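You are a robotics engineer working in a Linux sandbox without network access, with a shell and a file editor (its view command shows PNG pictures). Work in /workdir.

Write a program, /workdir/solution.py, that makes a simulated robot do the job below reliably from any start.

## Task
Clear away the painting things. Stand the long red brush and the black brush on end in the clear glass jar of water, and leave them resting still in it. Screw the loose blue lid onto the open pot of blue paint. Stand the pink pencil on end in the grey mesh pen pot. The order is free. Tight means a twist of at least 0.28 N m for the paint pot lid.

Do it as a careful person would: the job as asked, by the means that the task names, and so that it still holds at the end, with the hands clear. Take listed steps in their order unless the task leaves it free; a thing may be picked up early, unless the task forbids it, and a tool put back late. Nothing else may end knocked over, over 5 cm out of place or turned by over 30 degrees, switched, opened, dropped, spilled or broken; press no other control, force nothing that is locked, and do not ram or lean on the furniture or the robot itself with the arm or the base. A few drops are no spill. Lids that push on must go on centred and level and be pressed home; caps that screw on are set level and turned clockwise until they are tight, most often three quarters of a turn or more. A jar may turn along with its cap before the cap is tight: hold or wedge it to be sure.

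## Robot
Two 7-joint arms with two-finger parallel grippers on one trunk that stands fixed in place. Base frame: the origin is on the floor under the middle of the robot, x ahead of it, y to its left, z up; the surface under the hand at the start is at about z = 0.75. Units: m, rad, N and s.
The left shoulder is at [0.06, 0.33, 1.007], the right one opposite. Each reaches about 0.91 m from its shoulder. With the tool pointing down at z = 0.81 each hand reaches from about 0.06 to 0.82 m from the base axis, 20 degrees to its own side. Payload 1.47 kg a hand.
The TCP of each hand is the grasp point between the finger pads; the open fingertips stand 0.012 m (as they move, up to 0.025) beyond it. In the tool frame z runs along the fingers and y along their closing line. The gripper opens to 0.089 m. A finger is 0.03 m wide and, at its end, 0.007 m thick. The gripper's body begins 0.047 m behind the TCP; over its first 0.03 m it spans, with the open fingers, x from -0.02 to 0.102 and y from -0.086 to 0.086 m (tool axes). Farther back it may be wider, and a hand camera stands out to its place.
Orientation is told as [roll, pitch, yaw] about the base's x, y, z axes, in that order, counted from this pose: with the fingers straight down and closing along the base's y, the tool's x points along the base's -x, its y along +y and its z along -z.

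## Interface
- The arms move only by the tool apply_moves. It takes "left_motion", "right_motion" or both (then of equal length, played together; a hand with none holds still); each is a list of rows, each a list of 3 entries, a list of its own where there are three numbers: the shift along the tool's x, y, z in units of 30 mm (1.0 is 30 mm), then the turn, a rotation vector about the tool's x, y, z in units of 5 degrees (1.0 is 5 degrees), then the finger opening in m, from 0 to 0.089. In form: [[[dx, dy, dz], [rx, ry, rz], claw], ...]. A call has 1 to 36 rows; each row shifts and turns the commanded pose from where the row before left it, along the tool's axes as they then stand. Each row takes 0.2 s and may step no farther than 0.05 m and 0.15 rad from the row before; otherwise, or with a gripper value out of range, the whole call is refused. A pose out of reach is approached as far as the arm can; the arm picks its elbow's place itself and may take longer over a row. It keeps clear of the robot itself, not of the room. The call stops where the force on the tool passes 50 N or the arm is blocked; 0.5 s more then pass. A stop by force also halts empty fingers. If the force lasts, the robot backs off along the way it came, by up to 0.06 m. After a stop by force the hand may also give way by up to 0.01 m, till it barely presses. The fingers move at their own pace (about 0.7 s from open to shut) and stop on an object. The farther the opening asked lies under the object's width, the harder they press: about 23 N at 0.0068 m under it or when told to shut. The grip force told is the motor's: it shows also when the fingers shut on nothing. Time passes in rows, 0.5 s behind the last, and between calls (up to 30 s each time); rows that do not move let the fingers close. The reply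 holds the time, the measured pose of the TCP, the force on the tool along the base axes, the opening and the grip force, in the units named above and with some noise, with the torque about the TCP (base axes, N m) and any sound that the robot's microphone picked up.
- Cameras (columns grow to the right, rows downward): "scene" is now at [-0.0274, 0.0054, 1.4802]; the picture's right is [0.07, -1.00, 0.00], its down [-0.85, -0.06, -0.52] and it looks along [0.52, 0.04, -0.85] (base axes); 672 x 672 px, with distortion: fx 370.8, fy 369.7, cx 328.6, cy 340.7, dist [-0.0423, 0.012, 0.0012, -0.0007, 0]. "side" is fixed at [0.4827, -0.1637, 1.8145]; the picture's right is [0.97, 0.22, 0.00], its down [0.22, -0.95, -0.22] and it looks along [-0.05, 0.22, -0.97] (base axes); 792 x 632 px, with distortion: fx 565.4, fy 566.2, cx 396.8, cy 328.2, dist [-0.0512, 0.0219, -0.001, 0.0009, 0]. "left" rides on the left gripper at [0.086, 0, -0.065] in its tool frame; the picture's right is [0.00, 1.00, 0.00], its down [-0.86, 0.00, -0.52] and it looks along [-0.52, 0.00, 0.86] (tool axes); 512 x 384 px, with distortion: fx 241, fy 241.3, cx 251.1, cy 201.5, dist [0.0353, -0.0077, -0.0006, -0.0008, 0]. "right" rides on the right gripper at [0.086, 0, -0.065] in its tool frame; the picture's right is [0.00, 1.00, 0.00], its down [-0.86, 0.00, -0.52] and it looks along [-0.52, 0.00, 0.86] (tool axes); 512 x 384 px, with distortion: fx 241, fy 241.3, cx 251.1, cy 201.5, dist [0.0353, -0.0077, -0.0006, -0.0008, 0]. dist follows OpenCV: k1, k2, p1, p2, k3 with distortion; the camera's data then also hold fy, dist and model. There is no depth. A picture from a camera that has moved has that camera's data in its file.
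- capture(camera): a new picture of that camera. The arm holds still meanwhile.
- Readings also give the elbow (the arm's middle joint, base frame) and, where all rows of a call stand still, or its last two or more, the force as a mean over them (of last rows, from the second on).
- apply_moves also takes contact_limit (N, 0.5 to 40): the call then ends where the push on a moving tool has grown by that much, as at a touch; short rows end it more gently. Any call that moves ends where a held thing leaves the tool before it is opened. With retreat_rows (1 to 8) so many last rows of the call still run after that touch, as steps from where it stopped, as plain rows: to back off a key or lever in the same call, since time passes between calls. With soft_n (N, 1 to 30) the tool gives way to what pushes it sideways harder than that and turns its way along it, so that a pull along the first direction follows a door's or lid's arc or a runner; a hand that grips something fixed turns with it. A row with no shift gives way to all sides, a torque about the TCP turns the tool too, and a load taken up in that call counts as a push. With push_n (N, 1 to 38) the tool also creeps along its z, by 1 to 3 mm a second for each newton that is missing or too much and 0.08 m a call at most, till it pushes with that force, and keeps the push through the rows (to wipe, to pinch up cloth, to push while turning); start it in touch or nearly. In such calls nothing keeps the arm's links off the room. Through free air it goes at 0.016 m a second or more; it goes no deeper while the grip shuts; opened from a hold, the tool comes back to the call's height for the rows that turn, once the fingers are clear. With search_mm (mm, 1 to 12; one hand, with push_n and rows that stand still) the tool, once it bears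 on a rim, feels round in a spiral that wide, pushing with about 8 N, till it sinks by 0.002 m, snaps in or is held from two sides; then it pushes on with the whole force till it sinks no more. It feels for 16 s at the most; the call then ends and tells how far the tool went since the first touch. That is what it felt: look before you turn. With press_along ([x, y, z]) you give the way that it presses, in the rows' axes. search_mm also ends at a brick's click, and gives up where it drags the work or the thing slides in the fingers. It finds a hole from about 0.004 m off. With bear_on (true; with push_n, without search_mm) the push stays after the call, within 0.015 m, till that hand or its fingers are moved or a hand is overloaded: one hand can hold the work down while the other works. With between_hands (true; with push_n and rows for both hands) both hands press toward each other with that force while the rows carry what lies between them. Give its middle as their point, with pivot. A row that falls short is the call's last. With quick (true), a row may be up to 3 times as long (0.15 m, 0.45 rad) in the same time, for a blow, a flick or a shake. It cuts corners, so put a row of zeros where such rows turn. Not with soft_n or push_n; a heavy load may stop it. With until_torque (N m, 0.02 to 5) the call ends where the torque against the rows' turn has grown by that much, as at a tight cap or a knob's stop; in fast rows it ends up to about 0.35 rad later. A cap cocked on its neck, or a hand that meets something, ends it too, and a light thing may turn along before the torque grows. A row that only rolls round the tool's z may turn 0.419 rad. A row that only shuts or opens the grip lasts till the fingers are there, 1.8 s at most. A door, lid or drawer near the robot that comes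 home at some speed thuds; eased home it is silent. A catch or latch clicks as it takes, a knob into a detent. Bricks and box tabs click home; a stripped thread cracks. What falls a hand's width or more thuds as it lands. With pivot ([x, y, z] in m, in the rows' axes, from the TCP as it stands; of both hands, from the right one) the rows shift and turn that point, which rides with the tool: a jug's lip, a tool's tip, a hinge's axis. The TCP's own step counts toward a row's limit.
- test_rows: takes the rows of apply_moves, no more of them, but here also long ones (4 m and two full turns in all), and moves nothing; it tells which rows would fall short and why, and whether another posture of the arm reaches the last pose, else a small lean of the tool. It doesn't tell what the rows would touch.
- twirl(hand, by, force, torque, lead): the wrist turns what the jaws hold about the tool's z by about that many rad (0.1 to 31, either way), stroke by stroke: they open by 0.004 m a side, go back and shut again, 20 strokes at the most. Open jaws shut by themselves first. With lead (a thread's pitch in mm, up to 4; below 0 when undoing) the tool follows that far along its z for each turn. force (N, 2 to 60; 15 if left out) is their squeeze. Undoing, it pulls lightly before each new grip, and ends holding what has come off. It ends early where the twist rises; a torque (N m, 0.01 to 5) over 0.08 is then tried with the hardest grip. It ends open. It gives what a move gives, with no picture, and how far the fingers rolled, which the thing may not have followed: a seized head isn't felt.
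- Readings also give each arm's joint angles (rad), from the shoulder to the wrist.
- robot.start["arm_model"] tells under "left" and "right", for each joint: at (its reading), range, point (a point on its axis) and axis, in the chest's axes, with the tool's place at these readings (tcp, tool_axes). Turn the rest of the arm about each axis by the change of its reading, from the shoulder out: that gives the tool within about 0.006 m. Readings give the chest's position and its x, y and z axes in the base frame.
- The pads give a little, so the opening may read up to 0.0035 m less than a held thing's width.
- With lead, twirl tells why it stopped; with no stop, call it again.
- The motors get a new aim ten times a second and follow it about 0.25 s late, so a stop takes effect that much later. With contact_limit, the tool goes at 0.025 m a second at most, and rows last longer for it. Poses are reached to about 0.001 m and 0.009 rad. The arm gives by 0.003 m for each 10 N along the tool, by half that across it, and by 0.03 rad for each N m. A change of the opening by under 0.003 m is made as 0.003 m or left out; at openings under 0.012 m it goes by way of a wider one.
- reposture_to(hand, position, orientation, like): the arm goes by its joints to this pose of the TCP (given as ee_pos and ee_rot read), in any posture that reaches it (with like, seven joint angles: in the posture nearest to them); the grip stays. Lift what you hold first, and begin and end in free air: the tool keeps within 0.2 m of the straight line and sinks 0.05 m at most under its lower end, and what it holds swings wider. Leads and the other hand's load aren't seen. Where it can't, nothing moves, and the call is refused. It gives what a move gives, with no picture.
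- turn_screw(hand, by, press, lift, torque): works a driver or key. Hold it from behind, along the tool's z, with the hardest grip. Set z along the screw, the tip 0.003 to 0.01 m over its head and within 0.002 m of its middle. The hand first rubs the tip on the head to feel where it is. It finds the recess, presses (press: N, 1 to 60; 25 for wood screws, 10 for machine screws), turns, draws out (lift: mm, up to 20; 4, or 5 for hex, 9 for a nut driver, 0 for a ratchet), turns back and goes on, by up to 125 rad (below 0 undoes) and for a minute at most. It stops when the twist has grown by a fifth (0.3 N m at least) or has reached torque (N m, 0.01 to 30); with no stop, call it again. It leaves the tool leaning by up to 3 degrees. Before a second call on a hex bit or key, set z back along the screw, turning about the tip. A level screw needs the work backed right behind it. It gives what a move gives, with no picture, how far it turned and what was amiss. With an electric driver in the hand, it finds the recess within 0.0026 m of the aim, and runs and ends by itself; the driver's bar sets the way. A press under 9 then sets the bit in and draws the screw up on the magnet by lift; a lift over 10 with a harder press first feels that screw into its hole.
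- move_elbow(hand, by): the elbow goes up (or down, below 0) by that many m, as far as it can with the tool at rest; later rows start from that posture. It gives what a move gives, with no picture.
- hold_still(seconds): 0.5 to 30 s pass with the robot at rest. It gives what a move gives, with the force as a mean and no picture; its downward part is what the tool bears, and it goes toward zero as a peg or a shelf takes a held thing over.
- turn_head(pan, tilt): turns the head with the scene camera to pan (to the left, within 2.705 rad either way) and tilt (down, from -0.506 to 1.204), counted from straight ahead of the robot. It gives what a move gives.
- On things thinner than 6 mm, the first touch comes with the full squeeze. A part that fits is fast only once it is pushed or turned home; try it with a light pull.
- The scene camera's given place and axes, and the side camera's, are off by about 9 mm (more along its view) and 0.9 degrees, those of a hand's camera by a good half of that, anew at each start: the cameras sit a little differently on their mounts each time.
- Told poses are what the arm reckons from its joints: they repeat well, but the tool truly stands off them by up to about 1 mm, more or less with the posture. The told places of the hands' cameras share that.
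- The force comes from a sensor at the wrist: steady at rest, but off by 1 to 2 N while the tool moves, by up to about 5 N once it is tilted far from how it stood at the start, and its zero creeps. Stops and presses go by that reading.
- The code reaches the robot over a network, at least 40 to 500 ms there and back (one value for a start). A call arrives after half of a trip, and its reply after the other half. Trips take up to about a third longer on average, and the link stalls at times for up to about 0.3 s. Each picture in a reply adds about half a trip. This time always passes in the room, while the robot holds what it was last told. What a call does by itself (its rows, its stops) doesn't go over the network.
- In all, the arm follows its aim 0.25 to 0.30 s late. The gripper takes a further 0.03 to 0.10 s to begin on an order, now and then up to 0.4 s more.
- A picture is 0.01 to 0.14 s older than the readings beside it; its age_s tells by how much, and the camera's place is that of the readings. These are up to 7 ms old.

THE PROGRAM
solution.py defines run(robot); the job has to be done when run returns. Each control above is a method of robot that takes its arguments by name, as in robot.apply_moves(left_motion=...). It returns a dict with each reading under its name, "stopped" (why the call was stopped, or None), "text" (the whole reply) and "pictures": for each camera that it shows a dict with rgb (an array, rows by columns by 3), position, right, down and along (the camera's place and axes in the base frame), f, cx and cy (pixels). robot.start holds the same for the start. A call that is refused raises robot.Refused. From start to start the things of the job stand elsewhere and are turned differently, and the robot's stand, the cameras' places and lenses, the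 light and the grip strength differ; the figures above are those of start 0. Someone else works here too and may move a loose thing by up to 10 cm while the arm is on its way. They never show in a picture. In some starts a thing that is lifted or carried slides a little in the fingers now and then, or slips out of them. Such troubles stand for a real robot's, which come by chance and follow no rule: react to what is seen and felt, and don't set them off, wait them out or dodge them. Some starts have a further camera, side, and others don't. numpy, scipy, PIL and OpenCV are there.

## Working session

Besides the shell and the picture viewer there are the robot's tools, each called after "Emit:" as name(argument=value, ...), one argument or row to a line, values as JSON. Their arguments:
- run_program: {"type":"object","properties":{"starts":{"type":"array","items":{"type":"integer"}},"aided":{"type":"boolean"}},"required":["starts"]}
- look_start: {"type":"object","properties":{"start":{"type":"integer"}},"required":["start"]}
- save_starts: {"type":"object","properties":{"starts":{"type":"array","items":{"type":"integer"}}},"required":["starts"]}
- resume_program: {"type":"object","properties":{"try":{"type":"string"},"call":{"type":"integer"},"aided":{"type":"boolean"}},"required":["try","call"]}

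Start 0 reads:
time: 0.0
left_ee_pos: [0.4124, 0.2095, 1.0929]
left_ee_rot: [0.002, 0.003, 0.0]
left_contact_force: [0.0, 0.0, 0.0]
left_ft_torque: [0.0, 0.0, 0.0]
left_opening: 0.0888
left_grasp_force: 0.0
left_joint angles: [1.216, -0.483, -0.674, 2.021, -0.295, 1.517, -2.524]
left_elbow: [0.0561, 0.4351, 1.285]
right_ee_pos: [0.3624, -0.1485, 1.0878]
right_ee_rot: [0.0, 0.001, -0.002]
right_contact_force: [0.0, 0.0, 0.0]
right_ft_torque: [0.0, 0.0, 0.0]
right_opening: 0.0888
right_grasp_force: 0.0
right_joint angles: [1.091, -0.473, -0.419, 2.1, -0.187, 1.482, -2.41]
right_elbow: [0.037, -0.42, 1.29]
chest position: [0.0001, 0.0001, 1.007]
chest axes: [[1.0, -0.0002, 0.0], [0.0002, 1.0, 0.0], [0.0, 0.0, 1.0]]
head pan, tilt: [0.072, 1.023]
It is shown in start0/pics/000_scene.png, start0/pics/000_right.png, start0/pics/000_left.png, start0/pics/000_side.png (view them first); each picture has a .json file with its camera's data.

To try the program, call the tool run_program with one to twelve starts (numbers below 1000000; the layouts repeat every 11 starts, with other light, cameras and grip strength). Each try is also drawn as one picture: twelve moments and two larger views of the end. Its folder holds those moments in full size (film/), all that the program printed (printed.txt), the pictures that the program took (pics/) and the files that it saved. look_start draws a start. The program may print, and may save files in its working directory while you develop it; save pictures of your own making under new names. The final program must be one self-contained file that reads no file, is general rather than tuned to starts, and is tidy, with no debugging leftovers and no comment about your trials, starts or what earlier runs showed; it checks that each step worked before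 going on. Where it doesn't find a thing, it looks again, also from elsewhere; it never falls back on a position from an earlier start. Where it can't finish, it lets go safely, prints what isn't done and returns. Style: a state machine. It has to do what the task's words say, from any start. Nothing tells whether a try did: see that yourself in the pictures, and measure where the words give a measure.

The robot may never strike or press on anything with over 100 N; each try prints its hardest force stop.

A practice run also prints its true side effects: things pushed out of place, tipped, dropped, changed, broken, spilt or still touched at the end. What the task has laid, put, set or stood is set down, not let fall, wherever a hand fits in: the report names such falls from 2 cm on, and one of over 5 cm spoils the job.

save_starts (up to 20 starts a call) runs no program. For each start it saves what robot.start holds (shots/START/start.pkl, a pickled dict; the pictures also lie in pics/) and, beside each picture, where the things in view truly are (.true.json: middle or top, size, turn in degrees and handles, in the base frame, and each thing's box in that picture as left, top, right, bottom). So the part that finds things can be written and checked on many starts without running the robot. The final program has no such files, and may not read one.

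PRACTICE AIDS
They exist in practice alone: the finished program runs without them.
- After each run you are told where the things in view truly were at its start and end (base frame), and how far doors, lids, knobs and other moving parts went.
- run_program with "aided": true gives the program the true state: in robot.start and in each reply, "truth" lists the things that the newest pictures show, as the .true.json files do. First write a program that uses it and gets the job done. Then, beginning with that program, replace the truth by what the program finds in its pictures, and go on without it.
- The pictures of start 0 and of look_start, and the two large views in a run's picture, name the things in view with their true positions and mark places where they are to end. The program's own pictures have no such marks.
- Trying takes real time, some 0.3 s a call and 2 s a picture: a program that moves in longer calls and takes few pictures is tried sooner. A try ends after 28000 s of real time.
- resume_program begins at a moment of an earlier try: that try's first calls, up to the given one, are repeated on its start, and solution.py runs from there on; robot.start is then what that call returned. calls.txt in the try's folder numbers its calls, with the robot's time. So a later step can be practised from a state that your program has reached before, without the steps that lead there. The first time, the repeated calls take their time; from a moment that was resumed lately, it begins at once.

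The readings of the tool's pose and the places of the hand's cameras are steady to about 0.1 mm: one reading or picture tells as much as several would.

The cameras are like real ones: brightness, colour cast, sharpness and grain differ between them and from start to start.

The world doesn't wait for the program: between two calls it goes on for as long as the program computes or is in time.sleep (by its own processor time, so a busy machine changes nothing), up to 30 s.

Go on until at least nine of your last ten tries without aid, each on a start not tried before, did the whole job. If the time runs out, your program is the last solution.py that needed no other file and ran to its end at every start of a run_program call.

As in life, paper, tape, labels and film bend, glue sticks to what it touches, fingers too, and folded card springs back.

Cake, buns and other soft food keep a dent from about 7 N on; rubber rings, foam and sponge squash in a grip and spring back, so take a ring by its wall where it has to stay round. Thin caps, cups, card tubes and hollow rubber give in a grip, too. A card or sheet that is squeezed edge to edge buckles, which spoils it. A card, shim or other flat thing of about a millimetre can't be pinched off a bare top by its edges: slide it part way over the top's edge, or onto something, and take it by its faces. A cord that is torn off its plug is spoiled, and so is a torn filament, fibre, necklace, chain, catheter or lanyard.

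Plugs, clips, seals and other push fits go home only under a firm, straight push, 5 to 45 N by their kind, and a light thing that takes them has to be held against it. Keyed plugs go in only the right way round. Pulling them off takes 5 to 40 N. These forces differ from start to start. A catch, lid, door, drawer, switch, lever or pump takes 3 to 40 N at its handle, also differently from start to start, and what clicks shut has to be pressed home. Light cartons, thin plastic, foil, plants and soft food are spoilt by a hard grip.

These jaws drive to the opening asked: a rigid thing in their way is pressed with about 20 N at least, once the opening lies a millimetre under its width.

```bash
cd /workdir; ls -laR . | head -50; cat start0/pics/*.json; nproc; free -g; python3 -c "import cv2, scipy, numpy; print(cv2.__version__, scipy.__version__, numpy.__version__)"; python3 --version; pip list 2>/dev/null
```

```text
.:
total 16
drwxr-xr-x  4 agent agent 4096 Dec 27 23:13 .
drwxr-xr-x 22 root  root  4096 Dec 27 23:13 ..
drwxr-xr-x  2 agent agent 4096 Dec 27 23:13 pics
drwxr-xr-x  3 agent agent 4096 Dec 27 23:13 start0

./pics:
total 8
drwxr-xr-x 2 agent agent 4096 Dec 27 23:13 .
drwxr-xr-x 4 agent agent 4096 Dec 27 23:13 ..

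./start0:
total 12
drwxr-xr-x 3 agent agent 4096 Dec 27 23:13 .
drwxr-xr-x 4 agent agent 4096 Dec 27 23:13 ..
drwxr-xr-x 2 agent agent 4096 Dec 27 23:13 pics

./start0/pics:
total 1872
drwxr-xr-x 2 agent agent   4096 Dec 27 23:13 .
drwxr-xr-x 3 agent agent   4096 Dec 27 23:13 ..
-rw-r--r-- 1 agent agent    275 Jan  1  1970 000_left.json
-rw-r--r-- 1 agent agent 265923 Jan  1  1970 000_left.png
-rw-r--r-- 1 agent agent    277 Jan  1  1970 000_right.json
-rw-r--r-- 1 agent agent 278224 Jan  1  1970 000_right.png
-rw-r--r-- 1 agent agent    277 Jan  1  1970 000_scene.json
-rw-r--r-- 1 agent agent 593191 Jan  1  1970 000_scene.png
-rw-r--r-- 1 agent agent    275 Jan  1  1970 000_side.json
-rw-r--r-- 1 agent agent 753593 Jan  1  1970 000_side.png
{"position": [0.327, 0.2094, 1.1586], "right": [0.0009, 1.0, 0.0001], "down": [0.8582, -0.0008, 0.5134], "along": [0.5134, -0.0003, -0.8582], "f": 241.0, "cx": 251.1, "cy": 201.5, "fy": 241.3, "dist": [0.0353, -0.0077, -0.0006, -0.0008, 0], "model": "radial", "age_s": 0.051}{"position": [0.2759, -0.148, 1.1531], "right": [0.0017, 1.0, -0.0017], "down": [0.8571, -0.0005, 0.5151], "along": [0.5151, -0.0023, -0.8571], "f": 241.0, "cx": 251.1, "cy": 201.5, "fy": 241.3, "dist": [0.0353, -0.0077, -0.0006, -0.0008, 0], "model": "radial", "age_s": 0.021}{"position": [-0.0274, 0.0054, 1.4802], "right": [0.0717, -0.9974, 0.0], "down": [-0.8516, -0.0612, -0.5206], "along": [0.5192, 0.0373, -0.8538], "f": 370.8, "cx": 328.6, "cy": 340.7, "fy": 369.7, "dist": [-0.0423, 0.012, 0.0012, -0.0007, 0], "model": "radial", "age_s": 0.021}{"position": [0.4827, -0.1637, 1.8145], "right": [0.9749, 0.2226, 0.0], "down": [0.217, -0.9504, -0.2227], "along": [-0.0496, 0.2172, -0.9749], "f": 565.4, "cx": 396.8, "cy": 328.2, "fy": 566.2, "dist": [-0.0512, 0.0219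, -0.001, 0.0009, 0], "model": "radial", "age_s": 0.079}2
               total        used        free      shared  buff/cache   available
Mem:               3           0           3           0           0           3
Swap:              0           0           0
4.12.0 1.16.1 2.3.5
Python 3.13.15
```

View /workdir/start0/pics/000_scene.png

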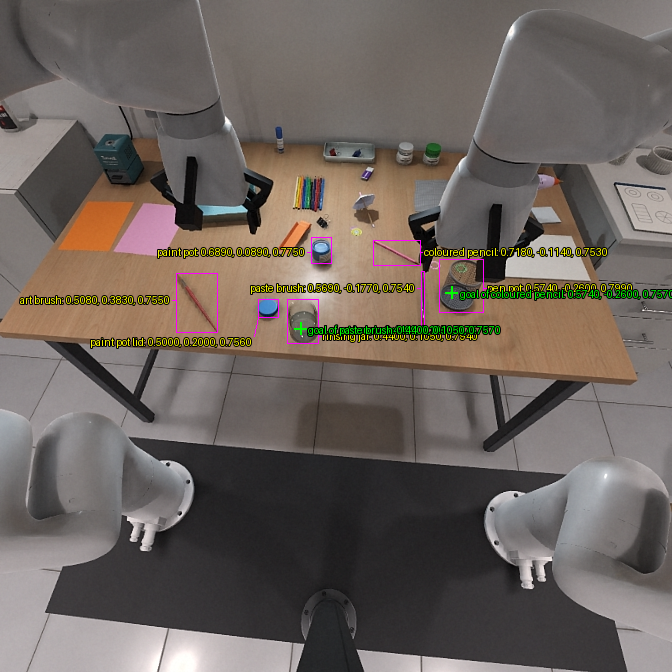

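View /workdir/start0/pics/000_side.png

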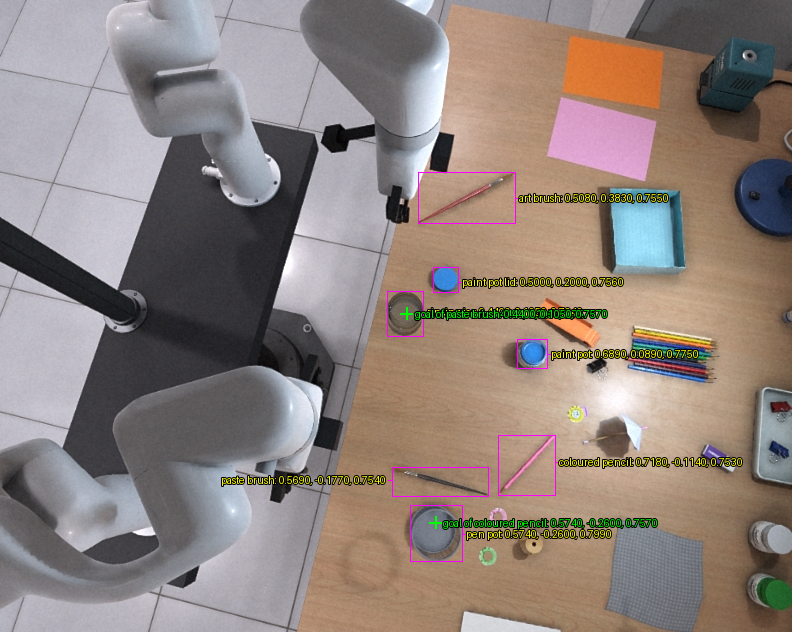

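View /workdir/start0/pics/000_left.png

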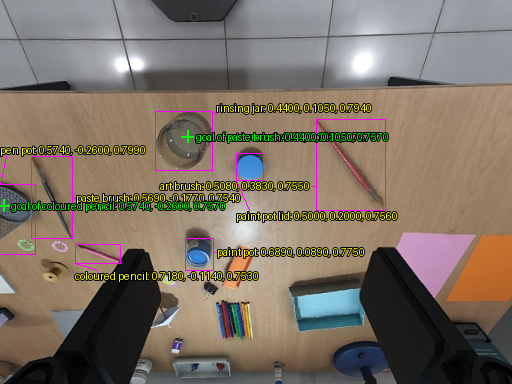

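View /workdir/start0/pics/000_right.png

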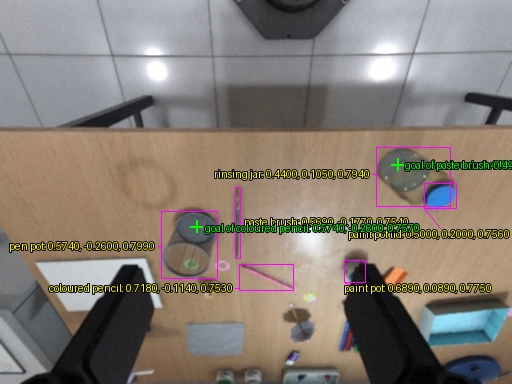

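Emit:
save_starts(
  starts=[0,1,2,3,4,5,6,7,8,9,10,11,12,13,14,15,16,17,18,19],
)

```text
shots/0: start.pkl, pics/000_scene.true.json, pics/000_right.true.json, pics/000_left.true.json, pics/000_side.true.json
shots/1: start.pkl, pics/000_scene.true.json, pics/000_right.true.json, pics/000_left.true.json, pics/000_side.true.json
shots/2: start.pkl, pics/000_scene.true.json, pics/000_right.true.json, pics/000_left.true.json, pics/000_side.true.json
shots/3: start.pkl, pics/000_scene.true.json, pics/000_right.true.json, pics/000_left.true.json, pics/000_side.true.json
shots/4: start.pkl, pics/000_scene.true.json, pics/000_right.true.json, pics/000_left.true.json, pics/000_side.true.json
shots/5: start.pkl, pics/000_scene.true.json, pics/000_right.true.json, pics/000_left.true.json, pics/000_side.true.json
shots/6: start.pkl, pics/000_scene.true.json, pics/000_right.true.json, pics/000_left.true.json, pics/000_side.true.json
shots/7: start.pkl, pics/000_scene.true.json, pics/000_right.true.json, pics/000_left.true.json, pics/000_side.true.json
shots/8: start.pkl, pics/000_scene.true.json, pics/000_right.true.json, pics/000_left.true.json, pics/000_side.true.json
shots/9: start.pkl, pics/000_scene.true.json, pics/000_right.true.json, pics/000_left.true.json, pics/000_side.true.json
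shots/10: start.pkl, pics/000_scene.true.json, pics/000_right.true.json, pics/000_left.true.json, pics/000_side.true.json
shots/11: start.pkl, pics/000_scene.true.json, pics/000_right.true.json, pics/000_left.true.json, pics/000_side.true.json
shots/12: start.pkl, pics/000_scene.true.json, pics/000_right.true.json, pics/000_left.true.json, pics/000_side.true.json
shots/13: start.pkl, pics/000_scene.true.json, pics/000_right.true.json, pics/000_left.true.json, pics/000_side.true.json
shots/14: start.pkl, pics/000_scene.true.json, pics/000_right.true.json, pics/000_left.true.json, pics/000_side.true.json
shots/15: start.pkl, pics/000_scene.true.json, pics/000_right.true.json, pics/000_left.true.json, pics/000_side.true.json
shots/16: start.pkl, pics/000_scene.true.json, pics/000_right.true.json, pics/000_left.true.json, pics/000_side.true.json
shots/17: start.pkl, pics/000_scene.true.json, pics/000_right.true.json, pics/000_left.true.json, pics/000_side.true.json
shots/18: start.pkl, pics/000_scene.true.json, pics/000_right.true.json, pics/000_left.true.json, pics/000_side.true.json
shots/19: start.pkl, pics/000_scene.true.json, pics/000_right.true.json, pics/000_left.true.json, pics/000_side.true.json
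```

```bash
cd /workdir; ls -R shots/0; cat shots/0/pics/000_scene.true.json; echo; python3 -c "
import pickle
d=pickle.load(open('shots/0/start.pkl','rb'))
for k,v in d.items():
    if k=='pictures':
        for c,p in v.items(): print(c,{a:(b.shape if a=='rgb' else b) for a,b in p.items()})
    else: print(k, repr(v))
"
```

```text
shots/0:
pics
start.pkl

shots/0/pics:
000_left.json
000_left.png
000_left.true.json
000_right.json
000_right.png
000_right.true.json
000_scene.json
000_scene.png
000_scene.true.json
000_side.json
000_side.png
000_side.true.json
{"time_s": 0.0, "things": [{"name": "art brush", "centre": [0.508, 0.383, 0.755], "size": [0.225, 0.009, 0.01], "yaw": 42.0, "tilt": 0, "foot_top_z": [0.75, 0.76], "box": [176, 273, 217, 332]}, {"name": "rinsing jar", "centre": [0.44, 0.105, 0.794], "size": [0.066, 0.066, 0.088], "yaw": 127.0, "tilt": 0, "foot_top_z": [0.75, 0.838], "box": [287, 299, 318, 343]}, {"name": "paste brush", "centre": [0.569, -0.177, 0.754], "size": [0.18, 0.007, 0.008], "yaw": 178.0, "tilt": 0, "foot_top_z": [0.75, 0.758], "box": [421, 271, 424, 326]}, {"name": "paint pot", "centre": [0.689, 0.089, 0.775], "size": [0.052, 0.052, 0.05], "yaw": 27.0, "tilt": 0, "foot_top_z": [0.75, 0.8], "box": [311, 237, 331, 263]}, {"name": "coloured pencil", "centre": [0.718, -0.114, 0.753], "size": [0.15, 0.007, 0.006], "yaw": -123.0, "tilt": 0, "foot_top_z": [0.75, 0.756], "box": [373, 240, 420, 265]}, {"name": "pen pot", "centre": [0.574, -0.26, 0.799], "size": [0.08, 0.08, 0.098], "yaw": -142.0, "tilt": 0, "foot_top_z": [0.75, 0.848], "box": [439, 259, 483, 312]}, {"name": "paint pot lid", "centre": [0.5, 0.2, 0.756], "size": [0.048, 0.047, 0.012], "yaw": -90.0, "tilt": 0, "foot_top_z": [0.75, 0.762], "box": [258, 299, 278, 317]}]}
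stopped None
text 'time: 0.0\nleft_ee_pos: [0.4124, 0.2095, 1.0929]\nleft_ee_rot: [0.002, 0.003, 0.0]\nleft_contact_force: [0.0, 0.0, 0.0]\nleft_ft_torque: [0.0, 0.0, 0.0]\nleft_opening: 0.0888\nleft_grasp_force: 0.0\nleft_joint angles: [1.216, -0.483, -0.674, 2.021, -0.295, 1.517, -2.524]\nleft_elbow: [0.0561, 0.4351, 1.285]\nright_ee_pos: [0.3624, -0.1485, 1.0878]\nright_ee_rot: [0.0, 0.001, -0.002]\nright_contact_force: [0.0, 0.0, 0.0]\nright_ft_torque: [0.0, 0.0, 0.0]\nright_opening: 0.0888\nright_grasp_force: 0.0\nright_joint angles: [1.091, -0.473, -0.419, 2.1, -0.187, 1.482, -2.41]\nright_elbow: [0.037, -0.42, 1.29]\nchest position: [0.0001, 0.0001, 1.007]\nchest axes: [[1.0, -0.0002, 0.0], [0.0002, 1.0, 0.0], [0.0, 0.0, 1.0]]\nhead pan, tilt: [0.072, 1.023]'
time 0.0
left_ee_pos [0.4124, 0.2095, 1.0929]
left_ee_rot [0.002, 0.003, 0.0]
left_contact_force [0.0, 0.0, 0.0]
left_ft_torque [0.0, 0.0, 0.0]
left_opening 0.0888
left_grasp_force 0.0
left_joint angles [1.216, -0.483, -0.674, 2.021, -0.295, 1.517, -2.524]
left_elbow [0.0561, 0.4351, 1.285]
right_ee_pos [0.3624, -0.1485, 1.0878]
right_ee_rot [0.0, 0.001, -0.002]
right_contact_force [0.0, 0.0, 0.0]
right_ft_torque [0.0, 0.0, 0.0]
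right_opening 0.0888
right_grasp_force 0.0
right_joint angles [1.091, -0.473, -0.419, 2.1, -0.187, 1.482, -2.41]
right_elbow [0.037, -0.42, 1.29]
chest position [0.0001, 0.0001, 1.007]
chest axes [[1.0, -0.0002, 0.0], [0.0002, 1.0, 0.0], [0.0, 0.0, 1.0]]
head pan, tilt [0.072, 1.023]
scene {'position': array([-0.0274,  0.0054,  1.4802]), 'right': array([ 0.0717, -0.9974,  0.    ]), 'down': array([-0.8516, -0.0612, -0.5206]), 'along': array([ 0.5192,  0.0373, -0.8538]), 'f': 370.8, 'cx': 328.6, 'cy': 340.7, 'fy': 369.7, 'dist': array([-0.0423,  0.012 ,  0.0012, -0.0007,  0.    ]), 'model': 'radial', 'age_s': 0.021, 'rgb': (672, 672, 3)}
right {'position': array([ 0.2759, -0.148 ,  1.1531]), 'right': array([ 0.0017,  1.    , -0.0017]), 'down': array([ 8.571e-01, -5.000e-04,  5.151e-01]), 'along': array([ 0.5151, -0.0023, -0.8571]), 'f': 241.0, 'cx': 251.1, 'cy': 201.5, 'fy': 241.3, 'dist': array([ 0.0353, -0.0077, -0.0006, -0.0008,  0.    ]), 'model': 'radial', 'age_s': 0.021, 'rgb': (384, 512, 3)}
left {'position': array([0.327 , 0.2094, 1.1586]), 'right': array([9.e-04, 1.e+00, 1.e-04]), 'down': array([ 8.582e-01, -8.000e-04,  5.134e-01]), 'along': array([ 5.134e-01, -3.000e-04, -8.582e-01]), 'f': 241.0, 'cx': 251.1, 'cy': 201.5, 'fy': 241.3, 'dist': array([ 0.0353, -0.0077, -0.0006, -0.0008,  0.    ]), 'model': 'radial', 'age_s': 0.051, 'rgb': (384, 512, 3)}
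side {'position': array([ 0.4827, -0.1637,  1.8145]), 'right': array([0.9749, 0.2226, 0.    ]), 'down': array([ 0.217 , -0.9504, -0.2227]), 'along': array([-0.0496,  0.2172, -0.9749]), 'f': 565.4, 'cx': 396.8, 'cy': 328.2, 'fy': 566.2, 'dist': array([-0.0512,  0.0219, -0.001 ,  0.0009,  0.    ]), 'model': 'radial', 'age_s': 0.079, 'rgb': (632, 792, 3)}
arm_model {'left': {'at': [1.21615, -0.48415, -0.67422, 2.02039, -0.29479, 1.51721, -2.52444], 'range': [[-3.05433, 3.05433], [-2.02458, 2.05949], [-3.05433, 3.05433], [-0.05236, 3.15905], [-3.05433, 3.05433], [-1.65806, 3.10669], [-3.05433, 3.05433]], 'point': [[0.06, 0.33, 0.0], [0.06, 0.33, 0.0], [0.0126, 0.4579, 0.2593], [0.056, 0.4352, 0.2784], [0.3512, 0.2531, 0.3328], [0.3512, 0.2531, 0.3328], [0.4128, 0.2092, 0.2356]], 'axis': [[0.0, 0.0, -1.0], [0.9378, 0.3473, 0.0], [0.1616, -0.4365, -0.8851], [0.5407, 0.7894, -0.2906], [-0.8138, 0.5784, 0.0572], [0.5793, 0.8151, -0.0006], [0.0034, -0.0017, 1.0]], 'slides': [False, False, False, False, False, False, False], 'tcp': [0.4123, 0.2095, 0.0858], 'tool_axes': [[-1.0, 0.0007, 0.0034], [0.0007, 1.0, 0.0017], [-0.0034, 0.0017, -1.0]]}, 'right': {'at': [1.09083, -0.47264, -0.41958, 2.09946, -0.18675, 1.48144, -2.41065], 'range': [[-3.05433, 3.05433], [-2.02458, 2.05949], [-3.05433, 3.05433], [-0.05236, 3.15905], [-3.05433, 3.05433], [-1.65806, 3.10669], [-3.05433, 3.05433]], 'point': [[0.06, -0.33, 0.0], [0.06, -0.33, 0.0], [-0.0016, -0.4483, 0.2609], [0.0371, -0.4203, 0.2827], [0.306, -0.199, 0.3277], [0.306, -0.199, 0.3277], [0.3626, -0.1484, 0.2306]], 'axis': [[0.0, 0.0, 1.0], [-0.887, 0.4617, 0.0], [-0.2101, -0.4038, 0.8904], [-0.6426, 0.7434, 0.1854], [0.7422, 0.6641, -0.0902], [-0.6668, 0.7453, 0.0005], [-0.0011, -0.0003, -1.0]], 'slides': [False, False, False, False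, False, False, False], 'tcp': [0.3624, -0.1484, 0.0808], 'tool_axes': [[-1.0, 0.0011, 0.0011], [0.0011, 1.0, -0.0003], [-0.0011, -0.0003, -1.0]]}}
```

```bash
cd /workdir; cat > tools_truth.py <<'E'
import json,glob,pickle,sys
import numpy as np
def truth(s):
    T={}
    for f in glob.glob(f'shots/{s}/pics/*.true.json'):
        for t in json.load(open(f))['things']:
            T[t['name']]=t
    return T
if __name__=='__main__':
  for s in range(20):
    d=pickle.load(open(f'shots/{s}/start.pkl','rb'))
    print('== start',s,d['left_ee_pos'],d['right_ee_pos'],d['chest position'],d['head pan, tilt'],list(d['pictures']), d['left_ee_rot'],d['right_ee_rot'])
    for n,t in sorted(truth(s).items()):
        print('   ',n.ljust(16),t['centre'],t['size'],t['yaw'],t['tilt'],t['foot_top_z'])
E
python3 tools_truth.py
```

```text
== start 0 [0.4124, 0.2095, 1.0929] [0.3624, -0.1485, 1.0878] [0.0001, 0.0001, 1.007] [0.072, 1.023] ['scene', 'right', 'left', 'side'] [0.002, 0.003, 0.0] [0.0, 0.001, -0.002]
    art brush        [0.508, 0.383, 0.755] [0.225, 0.009, 0.01] 42.0 0 [0.75, 0.76]
    coloured pencil  [0.718, -0.114, 0.753] [0.15, 0.007, 0.006] -123.0 0 [0.75, 0.756]
    paint pot        [0.689, 0.089, 0.775] [0.052, 0.052, 0.05] 27.0 0 [0.75, 0.8]
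    paint pot lid    [0.5, 0.2, 0.756] [0.048, 0.047, 0.012] -90.0 0 [0.75, 0.762]
    paste brush      [0.569, -0.177, 0.754] [0.18, 0.007, 0.008] 178.0 0 [0.75, 0.758]
    pen pot          [0.574, -0.26, 0.799] [0.08, 0.08, 0.098] -142.0 0 [0.75, 0.848]
    rinsing jar      [0.44, 0.105, 0.794] [0.066, 0.066, 0.088] 127.0 0 [0.75, 0.838]
== start 1 [0.3573, 0.1611, 1.1109] [0.4314, -0.1687, 1.0667] [0.0001, -0.0001, 1.0071] [-0.038, 0.927] ['scene', 'right', 'left', 'side'] [0.002, 0.0, 0.002] [0.0, 0.002, -0.002]
    art brush        [0.589, 0.292, 0.755] [0.225, 0.009, 0.01] -98.0 0 [0.75, 0.76]
    coloured pencil  [0.697, -0.035, 0.753] [0.15, 0.007, 0.006] -33.0 0 [0.75, 0.756]
    paint pot        [0.642, 0.085, 0.775] [0.052, 0.052, 0.05] 152.0 0 [0.75, 0.8]
    paint pot lid    [0.5, 0.15, 0.756] [0.048, 0.047, 0.012] -90.0 0 [0.75, 0.762]Traceback (most recent call last):
  File "/workdir/tools_truth.py", line 14, in <module>
    print('   ',n.ljust(16),t['centre'],t['size'],t['yaw'],t['tilt'],t['foot_top_z'])
                                        ~^^^^^^^^
KeyError: 'size'
```

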